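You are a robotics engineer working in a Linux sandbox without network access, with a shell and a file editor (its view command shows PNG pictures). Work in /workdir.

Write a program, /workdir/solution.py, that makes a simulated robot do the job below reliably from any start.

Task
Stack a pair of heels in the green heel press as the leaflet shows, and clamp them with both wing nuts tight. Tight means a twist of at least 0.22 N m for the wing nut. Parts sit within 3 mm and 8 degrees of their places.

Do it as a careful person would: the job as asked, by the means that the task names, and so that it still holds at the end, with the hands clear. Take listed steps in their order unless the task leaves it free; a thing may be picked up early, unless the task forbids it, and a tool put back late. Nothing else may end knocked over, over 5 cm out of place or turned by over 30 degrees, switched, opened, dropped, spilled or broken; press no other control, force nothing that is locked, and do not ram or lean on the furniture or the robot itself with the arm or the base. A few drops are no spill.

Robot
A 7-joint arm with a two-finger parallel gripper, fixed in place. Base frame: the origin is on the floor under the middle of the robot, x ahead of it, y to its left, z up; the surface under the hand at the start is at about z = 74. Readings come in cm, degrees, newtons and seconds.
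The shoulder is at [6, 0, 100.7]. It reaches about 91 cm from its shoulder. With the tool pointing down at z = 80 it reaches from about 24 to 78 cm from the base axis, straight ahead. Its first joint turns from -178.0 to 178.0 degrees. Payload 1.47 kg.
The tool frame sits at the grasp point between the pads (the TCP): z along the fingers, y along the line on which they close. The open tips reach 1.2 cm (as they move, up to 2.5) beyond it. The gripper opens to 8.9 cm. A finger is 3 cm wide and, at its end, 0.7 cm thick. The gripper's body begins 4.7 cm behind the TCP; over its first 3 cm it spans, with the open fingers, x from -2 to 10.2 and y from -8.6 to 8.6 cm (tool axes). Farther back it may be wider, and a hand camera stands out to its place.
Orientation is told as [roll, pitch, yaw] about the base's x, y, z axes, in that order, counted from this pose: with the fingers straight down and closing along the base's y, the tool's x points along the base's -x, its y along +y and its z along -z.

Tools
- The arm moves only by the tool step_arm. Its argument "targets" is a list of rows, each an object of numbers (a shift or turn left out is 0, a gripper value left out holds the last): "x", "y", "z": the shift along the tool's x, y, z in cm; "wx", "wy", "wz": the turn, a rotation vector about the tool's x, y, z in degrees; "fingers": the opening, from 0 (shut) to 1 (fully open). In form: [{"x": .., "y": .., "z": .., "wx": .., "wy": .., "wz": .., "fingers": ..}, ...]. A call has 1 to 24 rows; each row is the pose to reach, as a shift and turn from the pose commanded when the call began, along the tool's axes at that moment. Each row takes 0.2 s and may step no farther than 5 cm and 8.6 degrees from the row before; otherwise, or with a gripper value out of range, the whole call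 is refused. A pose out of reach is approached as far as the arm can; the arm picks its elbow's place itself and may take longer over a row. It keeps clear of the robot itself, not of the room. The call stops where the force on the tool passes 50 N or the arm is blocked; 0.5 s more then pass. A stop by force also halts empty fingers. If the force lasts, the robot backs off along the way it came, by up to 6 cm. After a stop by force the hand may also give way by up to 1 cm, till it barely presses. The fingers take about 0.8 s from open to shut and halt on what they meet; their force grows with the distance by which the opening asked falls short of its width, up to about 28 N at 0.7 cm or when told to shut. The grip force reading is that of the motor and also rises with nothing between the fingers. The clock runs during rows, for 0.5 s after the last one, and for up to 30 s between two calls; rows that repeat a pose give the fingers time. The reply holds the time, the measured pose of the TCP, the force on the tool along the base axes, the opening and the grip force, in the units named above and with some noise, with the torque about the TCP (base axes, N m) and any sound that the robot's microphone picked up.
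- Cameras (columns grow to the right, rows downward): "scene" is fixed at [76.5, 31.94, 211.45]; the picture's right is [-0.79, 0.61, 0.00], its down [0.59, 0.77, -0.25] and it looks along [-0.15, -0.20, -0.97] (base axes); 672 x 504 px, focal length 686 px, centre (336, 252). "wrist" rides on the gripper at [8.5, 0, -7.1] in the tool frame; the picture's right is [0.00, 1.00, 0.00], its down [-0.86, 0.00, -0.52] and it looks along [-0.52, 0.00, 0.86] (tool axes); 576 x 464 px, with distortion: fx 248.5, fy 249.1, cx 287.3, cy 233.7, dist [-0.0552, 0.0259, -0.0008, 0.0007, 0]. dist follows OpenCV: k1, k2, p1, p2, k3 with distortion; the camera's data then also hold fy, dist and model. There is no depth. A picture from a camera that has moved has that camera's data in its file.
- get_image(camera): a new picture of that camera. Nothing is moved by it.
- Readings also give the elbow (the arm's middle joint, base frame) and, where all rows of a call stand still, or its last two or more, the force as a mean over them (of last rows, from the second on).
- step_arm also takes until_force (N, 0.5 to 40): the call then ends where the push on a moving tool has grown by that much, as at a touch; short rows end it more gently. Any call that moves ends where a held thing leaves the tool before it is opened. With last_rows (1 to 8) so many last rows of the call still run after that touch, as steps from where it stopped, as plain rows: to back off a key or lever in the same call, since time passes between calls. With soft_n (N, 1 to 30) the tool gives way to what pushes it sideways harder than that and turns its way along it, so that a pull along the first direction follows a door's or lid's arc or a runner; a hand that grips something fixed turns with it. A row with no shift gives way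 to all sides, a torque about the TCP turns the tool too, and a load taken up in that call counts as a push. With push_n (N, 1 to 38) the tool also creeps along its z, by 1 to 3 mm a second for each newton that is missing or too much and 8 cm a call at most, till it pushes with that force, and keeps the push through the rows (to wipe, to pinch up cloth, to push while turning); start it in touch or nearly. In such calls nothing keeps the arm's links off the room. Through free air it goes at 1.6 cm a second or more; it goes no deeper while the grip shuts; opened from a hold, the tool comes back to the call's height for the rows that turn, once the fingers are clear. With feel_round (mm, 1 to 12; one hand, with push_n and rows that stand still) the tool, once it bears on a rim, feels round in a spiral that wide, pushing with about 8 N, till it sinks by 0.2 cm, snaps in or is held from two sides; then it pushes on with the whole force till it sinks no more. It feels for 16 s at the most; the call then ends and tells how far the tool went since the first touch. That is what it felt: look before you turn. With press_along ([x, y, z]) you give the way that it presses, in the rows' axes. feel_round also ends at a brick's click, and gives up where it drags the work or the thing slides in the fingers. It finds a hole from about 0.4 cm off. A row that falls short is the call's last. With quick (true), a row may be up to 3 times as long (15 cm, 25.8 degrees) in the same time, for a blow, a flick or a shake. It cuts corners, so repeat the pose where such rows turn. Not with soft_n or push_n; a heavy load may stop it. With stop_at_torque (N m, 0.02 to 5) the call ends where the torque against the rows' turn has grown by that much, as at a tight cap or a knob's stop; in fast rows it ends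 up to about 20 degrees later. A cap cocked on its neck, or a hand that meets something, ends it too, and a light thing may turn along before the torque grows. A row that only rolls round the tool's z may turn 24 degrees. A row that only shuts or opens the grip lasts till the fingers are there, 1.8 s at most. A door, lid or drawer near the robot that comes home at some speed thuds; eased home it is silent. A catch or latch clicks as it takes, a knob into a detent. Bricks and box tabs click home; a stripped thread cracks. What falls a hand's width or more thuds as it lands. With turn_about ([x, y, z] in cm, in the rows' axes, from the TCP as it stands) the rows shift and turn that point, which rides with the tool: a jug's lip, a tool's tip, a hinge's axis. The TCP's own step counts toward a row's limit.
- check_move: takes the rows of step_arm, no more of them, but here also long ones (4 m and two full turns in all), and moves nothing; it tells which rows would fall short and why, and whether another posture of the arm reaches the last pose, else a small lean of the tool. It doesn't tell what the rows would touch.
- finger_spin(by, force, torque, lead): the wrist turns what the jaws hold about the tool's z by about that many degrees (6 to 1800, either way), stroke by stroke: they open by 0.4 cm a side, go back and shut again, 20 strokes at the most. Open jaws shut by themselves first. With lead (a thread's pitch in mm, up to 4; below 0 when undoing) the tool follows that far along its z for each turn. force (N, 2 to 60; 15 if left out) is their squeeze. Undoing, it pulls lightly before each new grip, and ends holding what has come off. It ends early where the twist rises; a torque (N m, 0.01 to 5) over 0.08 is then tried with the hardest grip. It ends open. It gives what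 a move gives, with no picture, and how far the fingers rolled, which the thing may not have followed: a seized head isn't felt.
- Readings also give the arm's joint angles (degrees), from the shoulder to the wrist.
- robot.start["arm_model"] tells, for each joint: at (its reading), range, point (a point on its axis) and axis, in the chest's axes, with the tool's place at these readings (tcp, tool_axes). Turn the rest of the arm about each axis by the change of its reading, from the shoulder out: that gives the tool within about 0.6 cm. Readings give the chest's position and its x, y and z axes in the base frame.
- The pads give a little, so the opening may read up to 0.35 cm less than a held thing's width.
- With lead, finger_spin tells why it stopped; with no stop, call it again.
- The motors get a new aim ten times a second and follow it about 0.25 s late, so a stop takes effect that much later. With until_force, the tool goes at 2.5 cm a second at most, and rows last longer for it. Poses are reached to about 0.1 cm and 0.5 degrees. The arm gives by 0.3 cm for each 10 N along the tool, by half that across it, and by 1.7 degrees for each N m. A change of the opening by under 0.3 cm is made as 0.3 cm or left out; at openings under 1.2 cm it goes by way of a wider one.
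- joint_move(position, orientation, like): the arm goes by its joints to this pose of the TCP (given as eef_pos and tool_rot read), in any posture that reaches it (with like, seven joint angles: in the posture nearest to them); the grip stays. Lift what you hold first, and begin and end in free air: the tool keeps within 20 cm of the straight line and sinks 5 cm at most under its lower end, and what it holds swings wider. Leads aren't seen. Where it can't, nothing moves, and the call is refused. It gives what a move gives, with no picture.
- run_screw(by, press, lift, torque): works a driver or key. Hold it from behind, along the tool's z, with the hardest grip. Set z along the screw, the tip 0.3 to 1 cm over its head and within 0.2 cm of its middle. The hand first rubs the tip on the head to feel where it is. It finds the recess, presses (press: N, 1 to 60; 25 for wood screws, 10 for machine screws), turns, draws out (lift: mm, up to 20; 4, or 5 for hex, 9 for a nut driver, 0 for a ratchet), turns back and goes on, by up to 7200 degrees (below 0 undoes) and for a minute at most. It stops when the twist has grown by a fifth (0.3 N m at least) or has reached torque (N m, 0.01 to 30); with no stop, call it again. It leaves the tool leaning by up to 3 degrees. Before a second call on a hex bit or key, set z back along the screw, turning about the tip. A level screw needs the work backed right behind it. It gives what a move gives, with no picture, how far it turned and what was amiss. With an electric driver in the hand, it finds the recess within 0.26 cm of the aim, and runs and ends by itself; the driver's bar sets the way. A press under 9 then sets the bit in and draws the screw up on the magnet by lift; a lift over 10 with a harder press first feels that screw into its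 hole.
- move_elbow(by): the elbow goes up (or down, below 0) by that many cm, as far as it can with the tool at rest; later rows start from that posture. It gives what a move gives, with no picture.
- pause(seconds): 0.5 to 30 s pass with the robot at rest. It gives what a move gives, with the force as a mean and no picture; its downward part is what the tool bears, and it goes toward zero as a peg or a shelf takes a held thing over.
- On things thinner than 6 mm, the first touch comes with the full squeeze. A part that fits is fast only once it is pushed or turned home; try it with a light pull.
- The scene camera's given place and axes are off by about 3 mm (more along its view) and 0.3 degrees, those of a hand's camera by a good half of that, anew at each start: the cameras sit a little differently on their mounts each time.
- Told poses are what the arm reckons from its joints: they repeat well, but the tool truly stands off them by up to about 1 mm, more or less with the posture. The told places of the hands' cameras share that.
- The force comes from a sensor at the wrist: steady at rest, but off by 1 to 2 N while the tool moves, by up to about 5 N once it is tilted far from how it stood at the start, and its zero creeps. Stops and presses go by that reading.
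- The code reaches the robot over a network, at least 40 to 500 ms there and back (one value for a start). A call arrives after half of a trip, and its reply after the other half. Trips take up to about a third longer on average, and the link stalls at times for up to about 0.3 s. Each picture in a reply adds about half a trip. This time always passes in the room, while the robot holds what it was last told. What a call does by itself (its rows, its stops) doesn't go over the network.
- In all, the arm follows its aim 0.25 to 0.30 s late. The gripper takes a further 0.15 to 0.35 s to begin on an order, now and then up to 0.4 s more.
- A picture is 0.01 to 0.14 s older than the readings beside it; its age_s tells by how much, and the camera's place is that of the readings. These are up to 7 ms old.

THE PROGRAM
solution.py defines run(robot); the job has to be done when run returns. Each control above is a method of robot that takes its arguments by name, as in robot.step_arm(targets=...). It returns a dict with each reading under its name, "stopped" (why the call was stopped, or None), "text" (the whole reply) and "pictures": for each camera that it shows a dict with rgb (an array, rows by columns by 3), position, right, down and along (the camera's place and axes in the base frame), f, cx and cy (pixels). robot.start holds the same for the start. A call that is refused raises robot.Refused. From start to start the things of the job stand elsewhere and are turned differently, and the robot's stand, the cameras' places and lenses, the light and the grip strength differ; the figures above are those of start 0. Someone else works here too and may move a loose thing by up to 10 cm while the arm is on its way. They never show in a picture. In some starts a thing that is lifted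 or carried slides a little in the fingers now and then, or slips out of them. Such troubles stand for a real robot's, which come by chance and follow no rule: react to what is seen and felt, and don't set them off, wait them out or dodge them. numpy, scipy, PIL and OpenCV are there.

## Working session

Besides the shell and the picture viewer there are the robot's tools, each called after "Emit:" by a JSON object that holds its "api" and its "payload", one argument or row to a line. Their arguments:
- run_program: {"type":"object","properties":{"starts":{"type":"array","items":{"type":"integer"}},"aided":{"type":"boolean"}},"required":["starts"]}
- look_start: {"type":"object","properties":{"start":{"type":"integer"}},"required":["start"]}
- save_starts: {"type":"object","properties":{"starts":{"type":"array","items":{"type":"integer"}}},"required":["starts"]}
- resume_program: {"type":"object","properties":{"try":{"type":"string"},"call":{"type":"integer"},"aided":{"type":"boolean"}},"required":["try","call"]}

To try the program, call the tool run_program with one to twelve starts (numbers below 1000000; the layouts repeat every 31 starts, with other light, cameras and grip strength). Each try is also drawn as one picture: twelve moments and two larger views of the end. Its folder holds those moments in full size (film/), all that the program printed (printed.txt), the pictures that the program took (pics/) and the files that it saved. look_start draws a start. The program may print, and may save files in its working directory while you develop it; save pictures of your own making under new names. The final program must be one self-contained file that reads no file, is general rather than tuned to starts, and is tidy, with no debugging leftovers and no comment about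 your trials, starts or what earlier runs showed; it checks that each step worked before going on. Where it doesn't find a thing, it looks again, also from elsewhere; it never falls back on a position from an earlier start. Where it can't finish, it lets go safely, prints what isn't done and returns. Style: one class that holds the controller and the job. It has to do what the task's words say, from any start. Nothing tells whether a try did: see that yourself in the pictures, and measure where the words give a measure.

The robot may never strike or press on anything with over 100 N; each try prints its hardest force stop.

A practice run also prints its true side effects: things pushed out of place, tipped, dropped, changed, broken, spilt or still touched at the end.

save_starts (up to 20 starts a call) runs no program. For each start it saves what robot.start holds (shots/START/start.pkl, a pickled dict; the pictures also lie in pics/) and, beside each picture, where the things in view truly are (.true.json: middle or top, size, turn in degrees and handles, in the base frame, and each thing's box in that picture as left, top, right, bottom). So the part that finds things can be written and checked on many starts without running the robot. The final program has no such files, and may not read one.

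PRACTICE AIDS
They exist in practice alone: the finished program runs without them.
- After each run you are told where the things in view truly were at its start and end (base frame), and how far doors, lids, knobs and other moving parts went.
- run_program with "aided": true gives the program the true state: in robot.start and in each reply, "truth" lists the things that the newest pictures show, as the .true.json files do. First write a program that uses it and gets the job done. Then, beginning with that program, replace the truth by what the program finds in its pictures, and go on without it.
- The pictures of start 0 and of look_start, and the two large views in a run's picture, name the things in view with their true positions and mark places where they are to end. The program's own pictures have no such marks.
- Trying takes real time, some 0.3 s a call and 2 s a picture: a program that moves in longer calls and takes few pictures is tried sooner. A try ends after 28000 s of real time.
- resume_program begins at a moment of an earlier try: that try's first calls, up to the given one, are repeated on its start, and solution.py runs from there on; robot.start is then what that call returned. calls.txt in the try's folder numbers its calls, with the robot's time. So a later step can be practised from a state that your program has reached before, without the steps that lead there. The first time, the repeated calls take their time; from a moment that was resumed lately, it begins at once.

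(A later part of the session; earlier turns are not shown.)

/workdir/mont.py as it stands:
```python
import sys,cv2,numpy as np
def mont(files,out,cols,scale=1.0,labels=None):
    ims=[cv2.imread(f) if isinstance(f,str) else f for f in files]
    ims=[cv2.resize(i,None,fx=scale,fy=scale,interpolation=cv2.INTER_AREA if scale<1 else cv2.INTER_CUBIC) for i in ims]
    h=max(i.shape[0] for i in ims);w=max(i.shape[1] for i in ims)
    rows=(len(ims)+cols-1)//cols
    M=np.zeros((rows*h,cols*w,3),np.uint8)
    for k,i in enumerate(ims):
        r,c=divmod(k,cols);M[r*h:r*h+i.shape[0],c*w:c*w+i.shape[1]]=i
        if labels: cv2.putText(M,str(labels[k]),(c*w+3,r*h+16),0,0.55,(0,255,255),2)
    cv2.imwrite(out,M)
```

View /workdir/v/sc0.png

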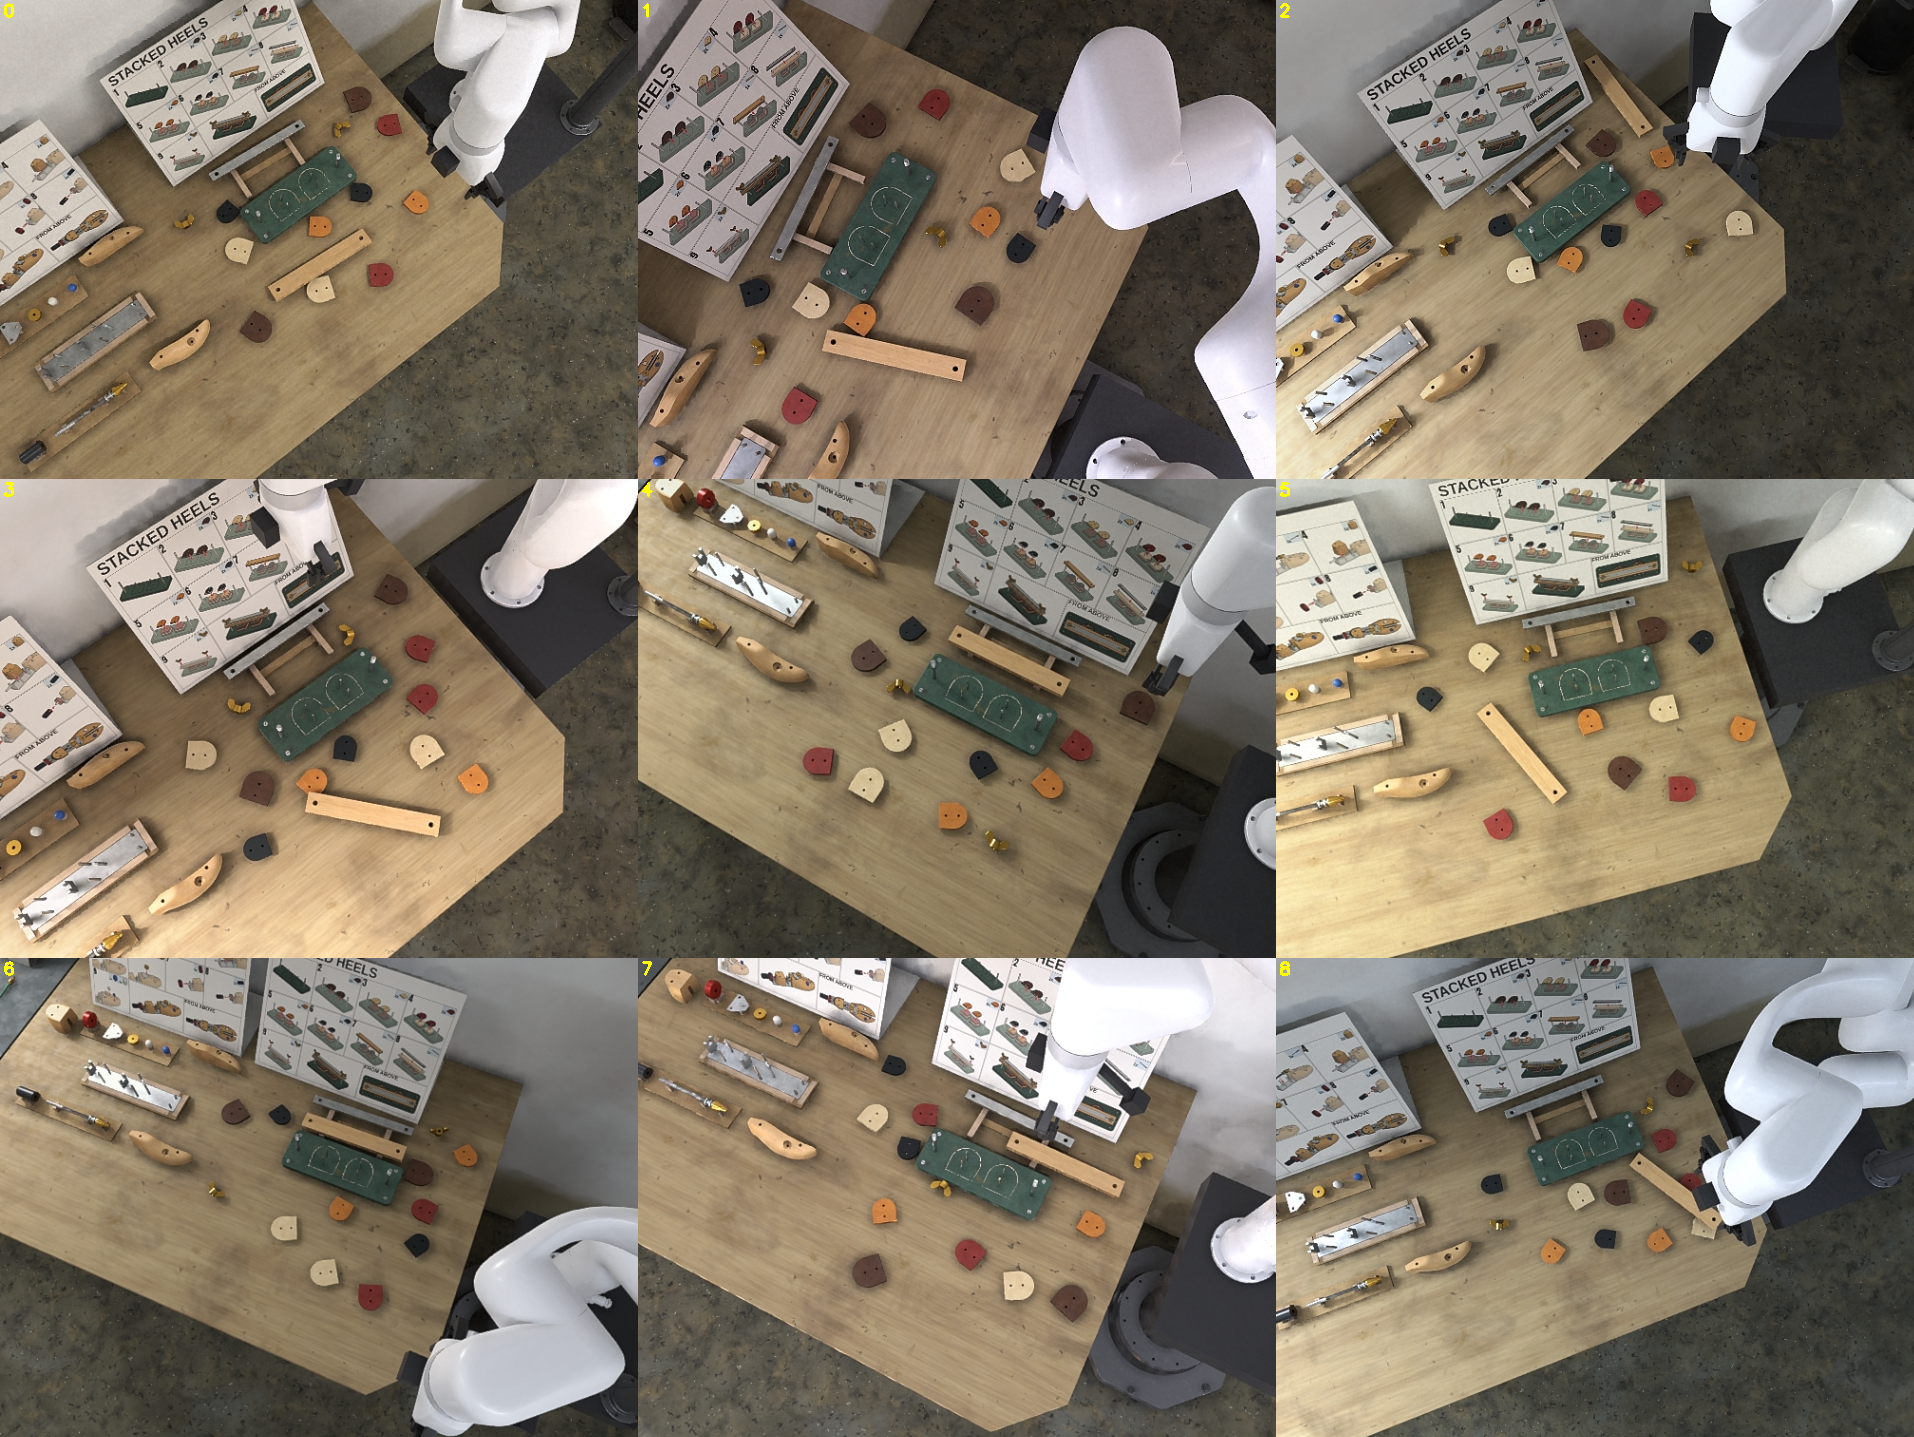

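View /workdir/v/sc9.png

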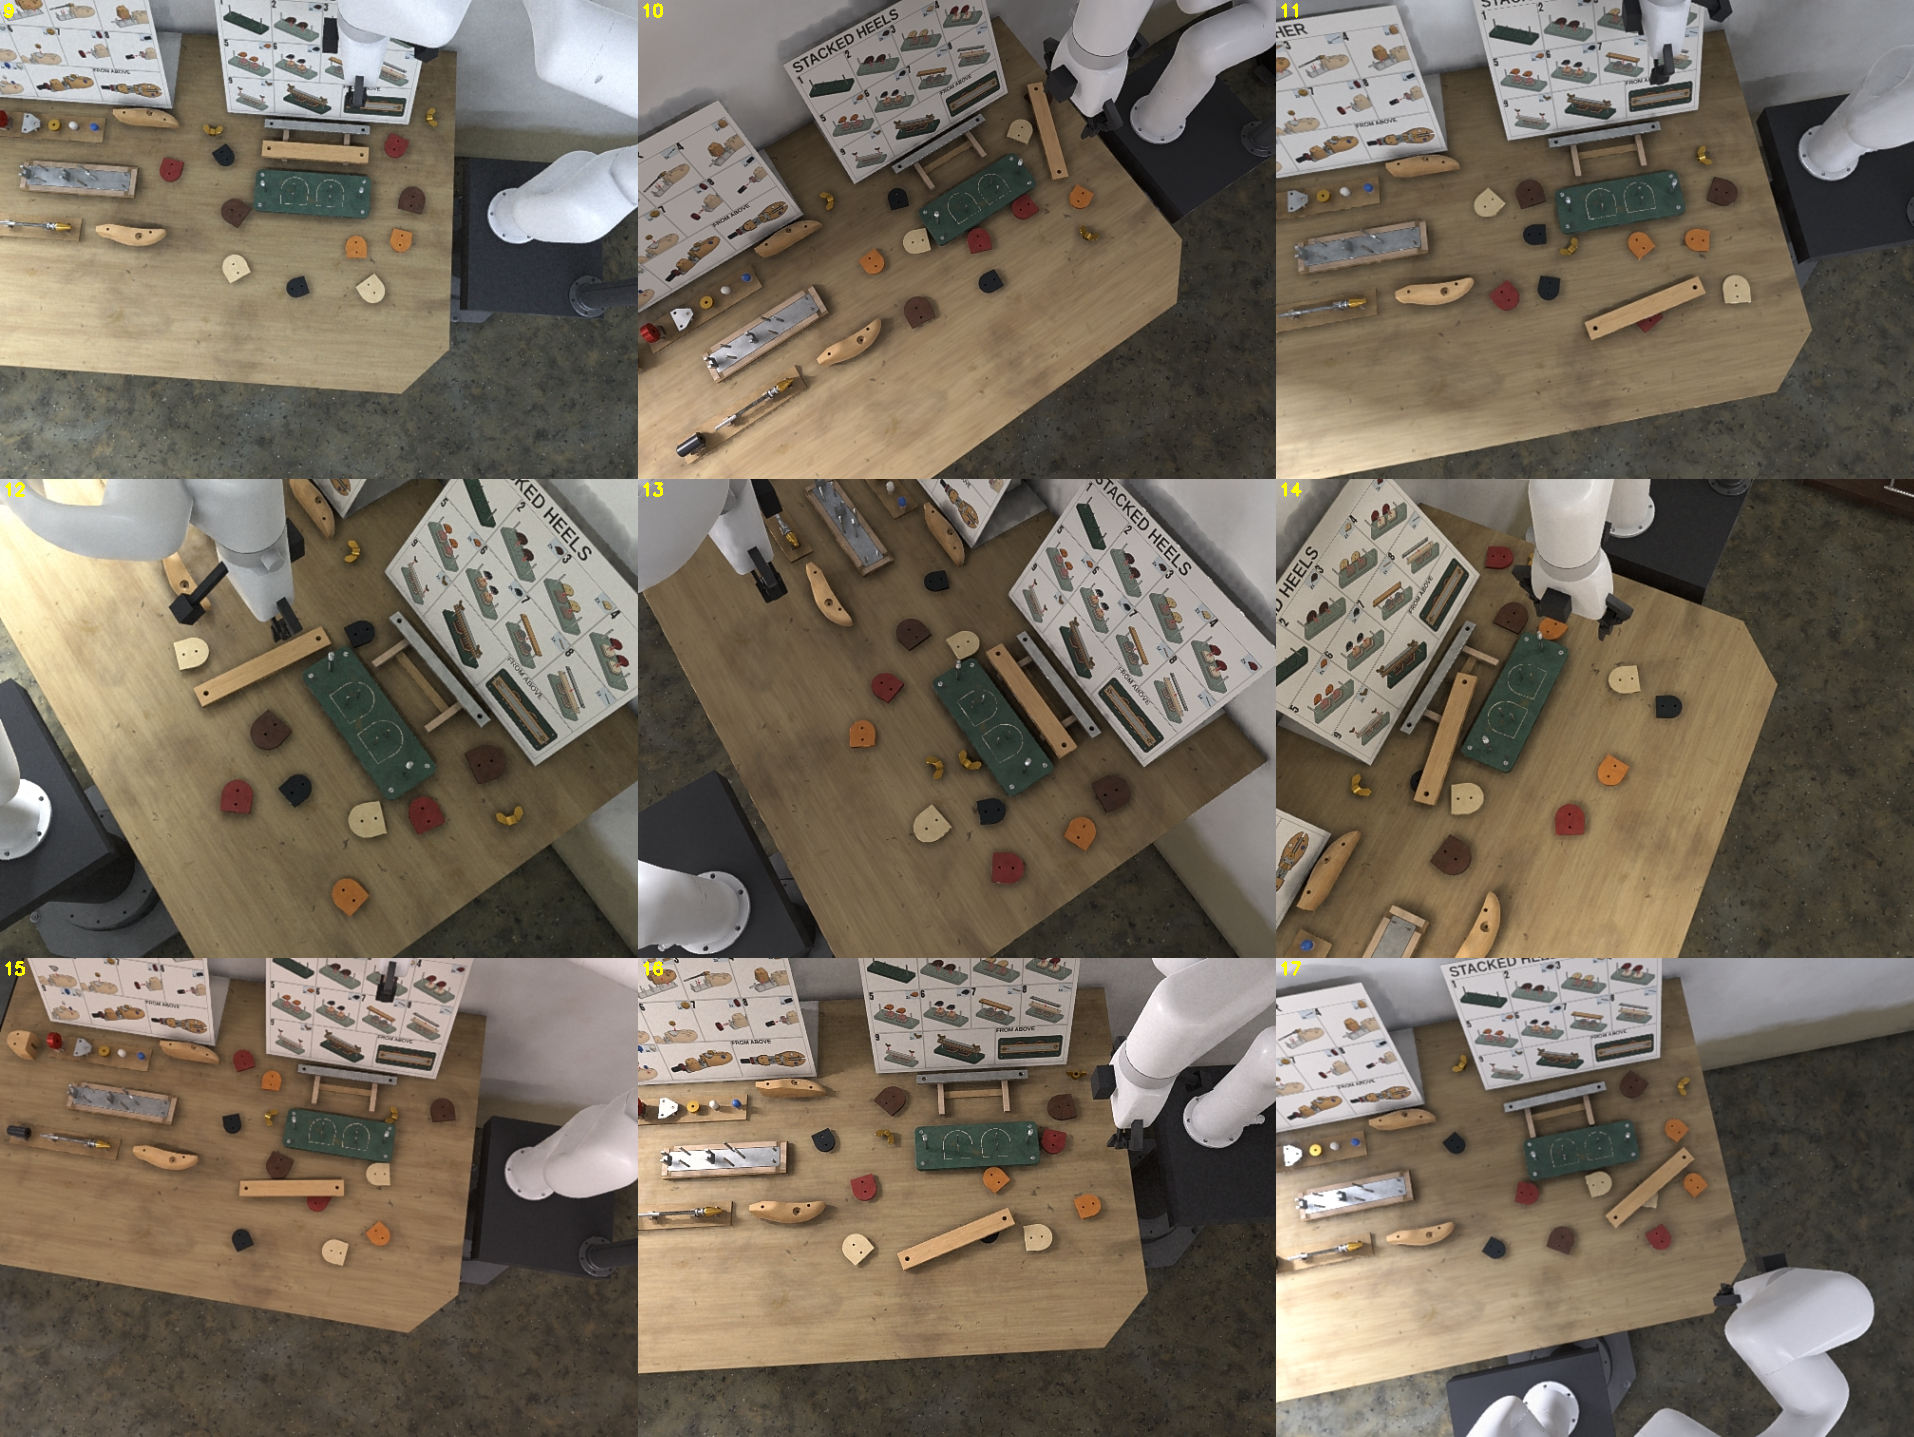

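View /workdir/v/sc18.png

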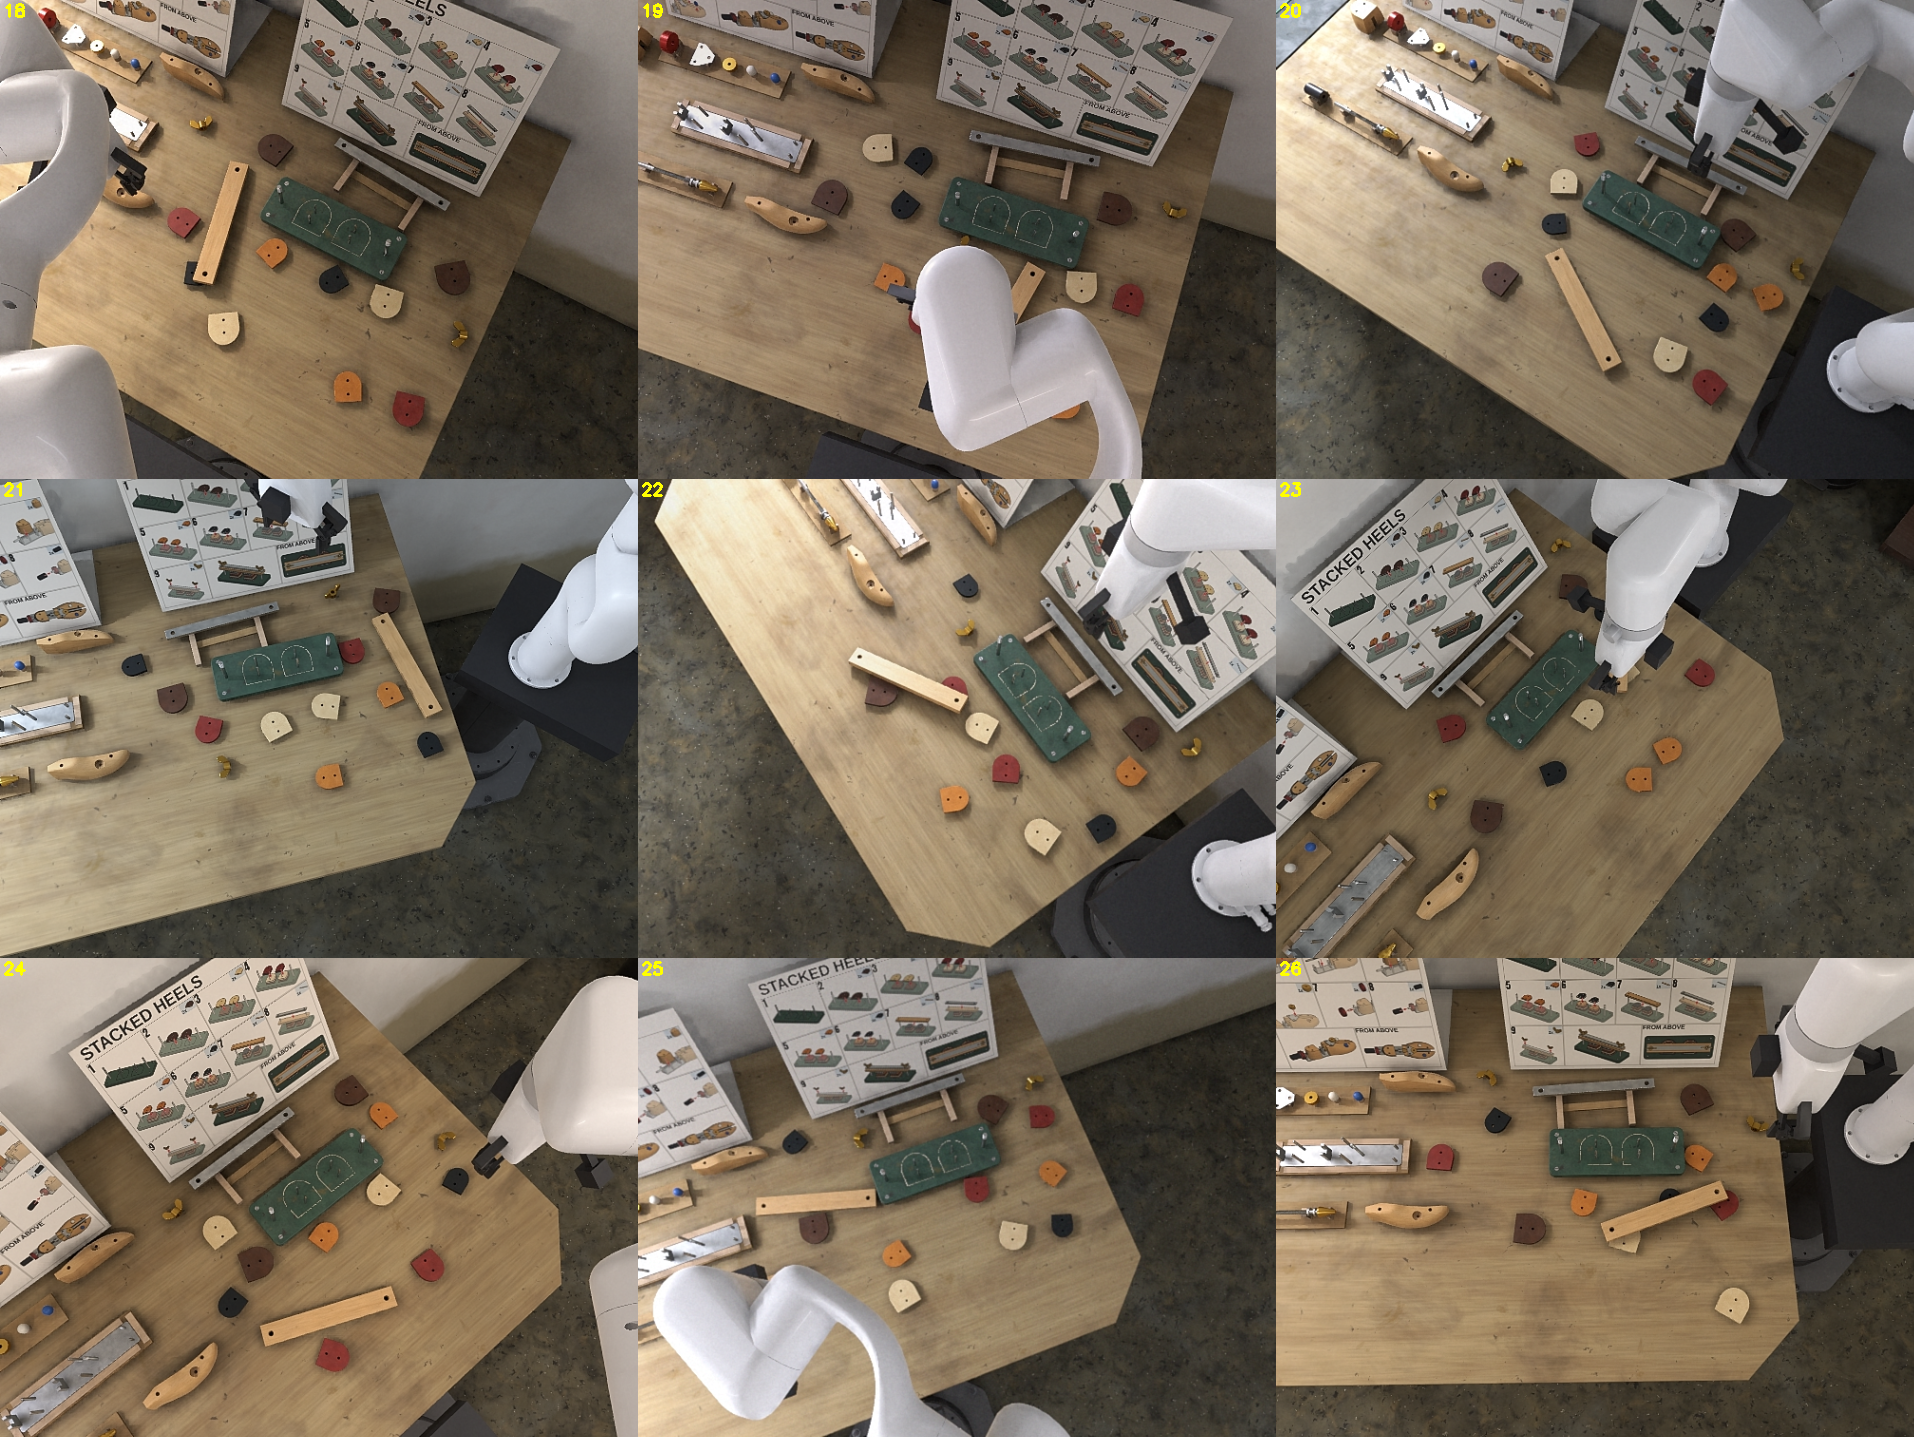

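View /workdir/v/sc27.png

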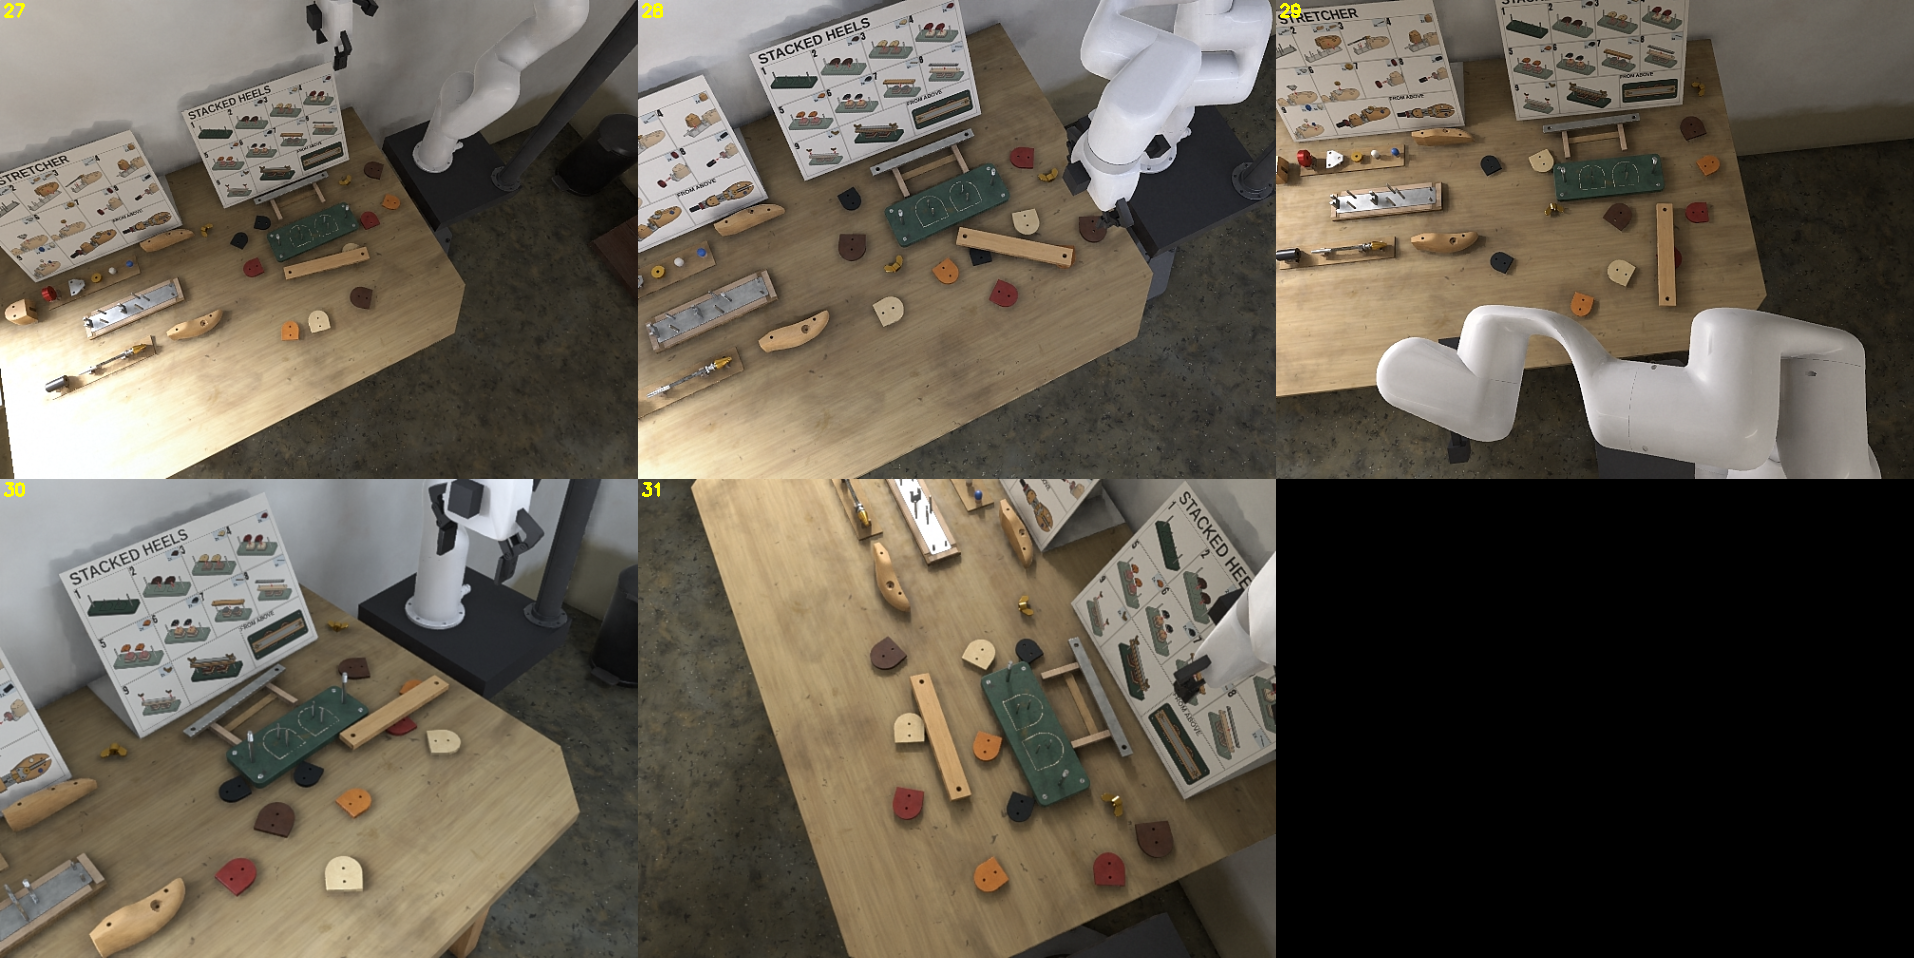

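```bash
cd /workdir; cat > base.py <<'E'
import numpy as np, cv2, pickle
from scipy.spatial.transform import Rotation as Rot
R0=np.diag([-1.,1.,-1.])
def rpy2R(r): return Rot.from_euler('xyz',r,degrees=True).as_matrix()@R0
def R2rpy(R): return Rot.from_matrix(R@R0).as_euler('xyz',degrees=True)
def Rz(a): return Rot.from_euler('z',a,degrees=True).as_matrix()
def Ry(a): return Rot.from_euler('y',a,degrees=True).as_matrix()
def Rx(a): return Rot.from_euler('x',a,degrees=True).as_matrix()
class Base:
    def __init__(s,robot):
        s.r=robot; s.take(robot.start); s.cp=s.p.copy(); s.cR=s.R.copy(); s.n=0; s.log=[]
    def take(s,d):
        s.d=d; s.p=np.array(d['eef_pos'],float); s.R=rpy2R(d['tool_rot']); return d
    def go(s,p,R=None,f=None,step=3.,ang=7.,hold=0,**kw):
        p=np.array(p,float); R=s.cR if R is None else R
        while True:
            dp=s.cR.T@(p-s.cp); w=Rot.from_matrix(s.cR.T@R).as_rotvec(degrees=True)
            n=max(1,int(np.ceil(max(np.linalg.norm(dp)/step,np.linalg.norm(w)/ang))))
            m=min(n,24-hold); rows=[]
            for i in range(1,m+1):
                t=i/n; row=dict(zip(('x','y','z','wx','wy','wz'),map(float,np.r_[dp*t,w*t])))
                if f is not None: row['fingers']=f
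                rows.append(row)
            if m==n: rows+= [rows[-1]]*hold
            d=s.take(s.r.step_arm(targets=rows,**kw))
            s.cp=s.cp+s.cR@dp*t; s.cR=s.cR@Rot.from_rotvec(w*t,degrees=True).as_matrix()
            if d['stopped'] or np.linalg.norm(s.cp-s.p)>1:
                print('STOP',d['text']); s.cp=s.p.copy(); s.cR=s.R.copy(); return d
            if m==n: return d
    def jm(s,p,R,like=None):
        kw={} if like is None else {'like':like}
        d=s.take(s.r.joint_move(position=list(map(float,p)),orientation=list(map(float,R2rpy(R))),**kw)); s.cp=np.array(p,float); s.cR=R.copy(); return d
    def pic(s,name,cam='wrist'):
        d=s.r.get_image(camera=cam); P=d['pictures'][cam]
        P=dict(P); P['tp']=s.p.copy(); P['tR']=s.R.copy(); P['truth']=d.get('truth'); P['grip']=s.d['grip_width']
        pickle.dump(P,open(f'{name}.pkl','wb')); cv2.imwrite(f'my_{name}.png',P['rgb'][:,:,::-1]); return P
    def camlook(s,target,dist,yaw,lean=0):
        # camera looks straight down when lean=0
        R=Rz(yaw)@Ry(31.2-lean)@R0
        along=R@np.array([-.518,0,.855]); c=np.array(target,float)-along*dist
        return c-R@np.array([8.5,0,-7.1]),R
E
cat base.py > solution.py; cat >> solution.py <<'E'
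def run(robot):
    b=Base(robot)
    print(robot.start.keys()); print(robot.start.get('truth'))
    for k,(t,dist,yaw,lean) in enumerate([((62,-25,88),28,-90,45),((52,-21,83),15,-90,45),((62,-21,83),15,-90,45),((72,-21,83),15,-90,45),((55,-29,95),15,-90,45),((68,-29,95),15,-90,45),
       ((62,3,75),22,-90,20),((62,3,75),22,0,20),((58,3,77),14,-90,40),((52,3,77),14,0,40),((48.5,24.7,75),14,0,31),((48.5,24.7,75),14,90,31),((48.5,24.7,75),14,-90,31)]):
        p,R=b.camlook(t,dist,yaw,lean)
        if k>=6 and k not in(7,): b.go([b.cp[0],b.cp[1],max(b.cp[2],92)])
        if k==10: b.go([p[0],p[1],92])
        d=b.go(p,R)
        if k==0: print(d['text']); print(d.keys())
        print(k,p,b.p,b.d['joint angles'],b.d['time'])
        b.pic(f'a{k}')
E
```

```text
(no output)
```

Emit:
{"api": "run_program", "payload": {
  "starts": [4],
  "aided": true
}}

```text
start 4: the program ran to its end; ended at 60 s after 33 calls; force stops 0; side effects: none; picture: runs/004_start4/film.png
truly, at the start (base frame, cm): dark lift middle [86.3, 5.6, 74.4], turned -23.0 degrees; dark lift middle [36.8, -10.3, 74.4], turned -177.0 degrees; pale lift middle [73.0, 26.3, 74.4], turned 180.0 degrees; pale lift middle [72.9, 16.7, 74.4], turned 53.0 degrees; oxblood lift middle [43.2, 2.5, 74.4], turned 78.0 degrees; oxblood lift middle [83.2, 27.3, 74.4], turned -64.0 degrees; tan lift middle [44.8, 11.4, 74.4], turned 72.0 degrees; tan lift middle [57.1, 24.3, 74.4], turned 118.0 degrees; rubber top piece middle [81.8, -3.6, 74.4], turned -18.0 degrees; rubber top piece middle [57.2, 13.5, 74.4], turned -121.0 degrees; wooden caul middle [62.0, -6.2, 75.8], turned 180.0 degrees; pressure bar middle [62.0, -12.3, 75.6], turned 180.0 degrees; wing nut middle [77.7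, 8.0, 74.8], turned -154.0 degrees; wing nut middle [48.5, 24.7, 74.8], turned -4.0 degrees; leaflet middle [62.0, -24.6, 87.3], turned 180.0 degrees; bar rest middle [62.0, -9.0, 74.6], turned 180.0 degrees
truly, at the end (base frame, cm): dark lift middle [86.3, 5.6, 74.4], turned -23.0 degrees; dark lift middle [36.8, -10.3, 74.4], turned -177.0 degrees; pale lift middle [73.0, 26.3, 74.4], turned 180.0 degrees; pale lift middle [72.9, 16.7, 74.4], turned 53.0 degrees; oxblood lift middle [43.2, 2.5, 74.4], turned 78.0 degrees; oxblood lift middle [83.2, 27.3, 74.4], turned -64.0 degrees; tan lift middle [44.8, 11.4, 74.4], turned 72.0 degrees; tan lift middle [57.1, 24.3, 74.4], turned 118.0 degrees; rubber top piece middle [81.8, -3.6, 74.4], turned -18.0 degrees; rubber top piece middle [57.2, 13.5, 74.4], turned -121.0 degrees; wooden caul middle [62.0, -6.2, 75.8], turned 180.0 degrees; pressure bar middle [62.0, -12.3, 75.6], turned 180.0 degrees; wing nut middle [77.7, 8.0, 74.8], turned -154.0 degrees; wing nut middle [48.5, 24.7, 74.8], turned -4.0 degrees; bar rest middle [62.0, -9.0, 74.6], turned 180.0 degrees
ts allow a turn about the tool's z of: [270.0, -100.0]
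chest position: [0.01, -0.0, 100.71]
chest axes: [[1.0, 0.0, 0.0], [0.0, 1.0, 0.0], [0.0, 0.0, 1.0]]
dict_keys(['stopped', 'text', 'time', 'eef_pos', 'tool_rot', 'wrist_force', 'wrist_torque', 'grip_width', 'finger_force', 'joint angles', 'elbow', "joints allow a turn about the tool's z of", 'chest position', 'chest axes', 'truth', 'pictures'])
0 [ 62.         -15.15240636 102.92174639] [ 62.05 -15.2  102.97] [125.7, -30.2, -118.9, 82.5, -40.0, 84.6, -81.8] 3.4
1 [ 52.         -20.34332398  88.73387318] [ 52.01 -20.32  88.74] [101.1, -19.3, -116.3, 119.8, -38.9, 53.9, -83.2] 6.4
2 [ 62.         -20.34332398  88.73387318] [ 61.99 -20.39  88.7 ] [122.9, -38.0, -126.5, 94.6, -48.0, 66.9, -78.7] 8.7
3 [ 72.         -20.34332398  88.73387318] [ 71.97 -20.51  88.73] [143.3, -56.9, -132.0, 58.7, -53.2, 80.2, -84.0] 11.1
4 [ 55.         -28.34332398 100.73387318] [ 55.03 -28.34 100.76] [103.2, -23.3, -117.6, 95.1, -35.6, 72.6, -96.8] 14.5
5 [ 68.         -28.34332398 100.73387318] [ 67.95 -28.4  100.78] [138.9, -50.6, -130.5, 48.3, -49.7, 91.3, -97.0] 17.0
6 [62.          3.56636188 87.04948755] [62.03  3.52 87.07] [127.1, -43.1, -114.9, 102.2, -32.2, 59.5, -68.2] 22.2
7 [61.43363812  3.         87.04948755] [61.44  2.97 87.04] [135.7, -55.9, -108.3, 86.4, -47.7, 86.7, -148.6] 26.5
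8 [58.          2.511732   82.00359854] [58.02  2.49 81.99] [134.2, -37.1, -121.3, 111.9, -48.5, 59.0, -51.9] 32.2
9 [52.488268    3.         82.00359854] [52.49  2.9  81.99] [105.9, -42.0, -100.1, 131.9, -62.1, 47.9, -133.6] 38.1
10 [49.76499187 24.7        79.865614  ] [49.75 24.61 79.78] [149.4, -43.8, -114.0, 117.2, -50.6, 54.6, -116.7] 45.2
STOP time: 51.0
eef_pos: [48.71, 25.7, 82.03]
tool_rot: [0.0, 0.0, 73.7]
wrist_force: [-0.3, 0.5, 0.1]
wrist_torque: [-0.05, -0.03, 0.0]
grip_width: 8.88
finger_force: 0.0
joint angles: [143.6, -90.8, -80.8, 114.4, -86.9, 98.7, -175.5]
elbow: [32.68, -13.21, 101.09]
out of reach, approached as far as the arm can: row 11 (row 11: joint 7 at its end (1 is at the shoulder); short by 0.3 cm and 3.0 degrees)
joints allow a turn about the tool's z of: [350.0, 0.0]
chest position: [0.01, -0.0, 100.71]
chest axes: [[1.0, -0.0001, 0.0], [0.0001, 1.0, 0.0], [0.0, 0.0, 1.0]]
11 [48.5        25.96499187 79.865614  ] [48.71 25.7  82.03] [143.6, -90.8, -80.8, 114.4, -86.9, 98.7, -175.5] 51.0
12 [48.5        23.43500813 79.865614  ] [48.57 23.34 79.94] [138.6, -87.6, -85.5, 117.7, -85.6, 93.0, -13.2] 59.0
```

```bash
cd /workdir; ls runs/004_start4 runs/004_start4/pics; head -c 3000 runs/004_start4/printed.txt; cat runs/004_start4/calls.txt | head; python3 -c "
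from mont import *
mont([f'runs/004_start4/my_a{i}.png' for i in range(6)],'v/a.png',3,1.1)
mont([f'runs/004_start4/my_a{i}.png' for i in range(6,12)],'v/b.png',3,1.1)
"
```

```text
runs/004_start4:
a0.pkl
a1.pkl
a10.pkl
a11.pkl
a12.pkl
a2.pkl
a3.pkl
a4.pkl
a5.pkl
a6.pkl
a7.pkl
a8.pkl
a9.pkl
calls.txt
film
film.png
my_a0.png
my_a1.png
my_a10.png
my_a11.png
my_a12.png
my_a2.png
my_a3.png
my_a4.png
my_a5.png
my_a6.png
my_a7.png
my_a8.png
my_a9.png
pics
printed.txt
solution.py

runs/004_start4/pics:
000_scene.json
000_scene.png
000_wrist.json
000_wrist.png
002_wrist.json
002_wrist.png
005_wrist.json
005_wrist.png
007_wrist.json
007_wrist.png
009_wrist.json
009_wrist.png
012_wrist.json
012_wrist.png
015_wrist.json
015_wrist.png
019_wrist.json
019_wrist.png
021_wrist.json
021_wrist.png
025_wrist.json
025_wrist.png
029_wrist.json
029_wrist.png
034_wrist.json
034_wrist.png
039_wrist.json
039_wrist.png
043_wrist.json
043_wrist.png
dict_keys(['stopped', 'text', 'time', 'eef_pos', 'tool_rot', 'wrist_force', 'wrist_torque', 'grip_width', 'finger_force', 'joint angles', 'elbow', 'chest position', 'chest axes', 'truth', 'pictures', 'arm_model'])
[{'name': 'dark lift', 'centre': [86.3, 5.6, 74.4], 'size': [5.8, 5.8, 0.8], 'yaw': -23.0, 'tilt': 0, 'foot_top_z': [74.0, 74.8]}, {'name': 'dark lift', 'centre': [36.8, -10.3, 74.4], 'size': [5.8, 5.8, 0.8], 'yaw': -177.0, 'tilt': 0, 'foot_top_z': [74.0, 74.8]}, {'name': 'pale lift', 'centre': [73.0, 26.3, 74.4], 'size': [5.4, 5.5, 0.8], 'yaw': 180.0, 'tilt': 0, 'foot_top_z': [74.0, 74.8]}, {'name': 'pale lift', 'centre': [72.9, 16.7, 74.4], 'size': [5.4, 5.5, 0.8], 'yaw': 53.0, 'tilt': 0, 'foot_top_z': [74.0, 74.8]}, {'name': 'oxblood lift', 'centre': [43.2, 2.5, 74.4], 'size': [5.0, 5.2, 0.8], 'yaw': 78.0, 'tilt': 0, 'foot_top_z': [74.0,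 74.8]}, {'name': 'oxblood lift', 'centre': [83.2, 27.3, 74.4], 'size': [5.0, 5.2, 0.8], 'yaw': -64.0, 'tilt': 0, 'foot_top_z': [74.0, 74.8]}, {'name': 'tan lift', 'centre': [44.8, 11.4, 74.4], 'size': [4.6, 4.9, 0.8], 'yaw': 72.0, 'tilt': 0, 'foot_top_z': [74.0, 74.8]}, {'name': 'tan lift', 'centre': [57.1, 24.3, 74.4], 'size': [4.6, 4.9, 0.8], 'yaw': 118.0, 'tilt': 0, 'foot_top_z': [74.0, 74.8]}, {'name': 'rubber top piece', 'centre': [81.8, -3.6, 74.4], 'size': [4.3, 4.7, 0.8], 'yaw': -18.0, 'tilt': 0, 'foot_top_z': [74.0, 74.8]}, {'name': 'rubber top piece', 'centre': [57.2, 13.5, 74.4], 'size': [4.3, 4.7, 0.8], 'yaw': -121.0, 'tilt': 0, 'foot_top_z': [74.0, 74.8]}, {'name': 'wooden caul', 'centre': [62.0, -6.2, 75.8], 'size': [24.0, 3.6, 1.2], 'yaw': 180.0, 'tilt': 0, 'foot_top_z': [75.2, 76.4]}, {'name': 'pressure bar', 'centre': [62.0, -12.3, 75.6], 'size': [24.0, 2.0, 0.8], 'yaw': 180.0, 'tilt': 0, 'foot_top_z': [75.2, 76.0]}, {'name': 'wing nut', 'centre': [77.7, 8.0, 74.8], 'size': [4.4, 1.7, 2.3], 'yaw': -154.0, 'tilt': 90, 'foot_top_z': [74.0, 75.7]}, {'name': 'wing nut', 'centre': [48.5, 24.7, 74.8], 'size': [4.4, 1.7, 2.3], 'yaw': -4.0, 'tilt': 90, 'foot_top_z': [74.0, 75.7]}, {'name': 'leaflet', 'centre': [62.0, -24.6, 87.3], 'size': [42.0, 19.3, 26.5], 'yaw': 180.0, 'tilt': 0, 'foot_top_z': [74.0, 100.5]}, {'name': 'bar rest', 'centre': [62.0, -9.0, 74.6], 'size': [15.2, 9.6, 1.2], 'yaw': 180.0, 'tilt': 0, 'foot_top_z': [74.0, 75.2]}]
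time: 3.4
eef_pos: [62.05, -15.2, 102.97]
tool_rot: [-0.2, -13.7, -89.9]
wrist_force: [0.1, 0.4, -0.3]
wrist_torque: [-0.07, 0.0, 0.01]
grip_width: 8.88
finger_force: 0.1
joint angles: [125.7, -30.2, -118.9, 82.5, -40.0, 84.6, -81.8]
elbow: [19.61, -11.09, 124.81]
joints allow a turn about the tool's z of: [270.0, -100.0]
chest position: [0.01, -0.0, 100.71]
chest axes: [[1.0, 0.0, 0.0], [0.0, 1.0, 0.0], [0.0, 0.0, 1.0]]
dict_keys(['stopped', 'text', 'time', 'eef_pos', 'tool_rot', 'wrist_force', 'wrist_torque', 'grip_width', 'finger_force', 'joint angles', 'elbow', "joints allow a turn about the tool's z of", 'chest position', 'chest axes', 'truth', 'pict1 3.4 s step_arm
2 3.9 s get_image
3 6.4 s step_arm
4 6.8 s get_image
5 8.7 s step_arm
6 9.1 s get_image
7 11.1 s step_arm
8 11.6 s get_image
9 14.5 s step_arm
10 14.9 s get_image
```

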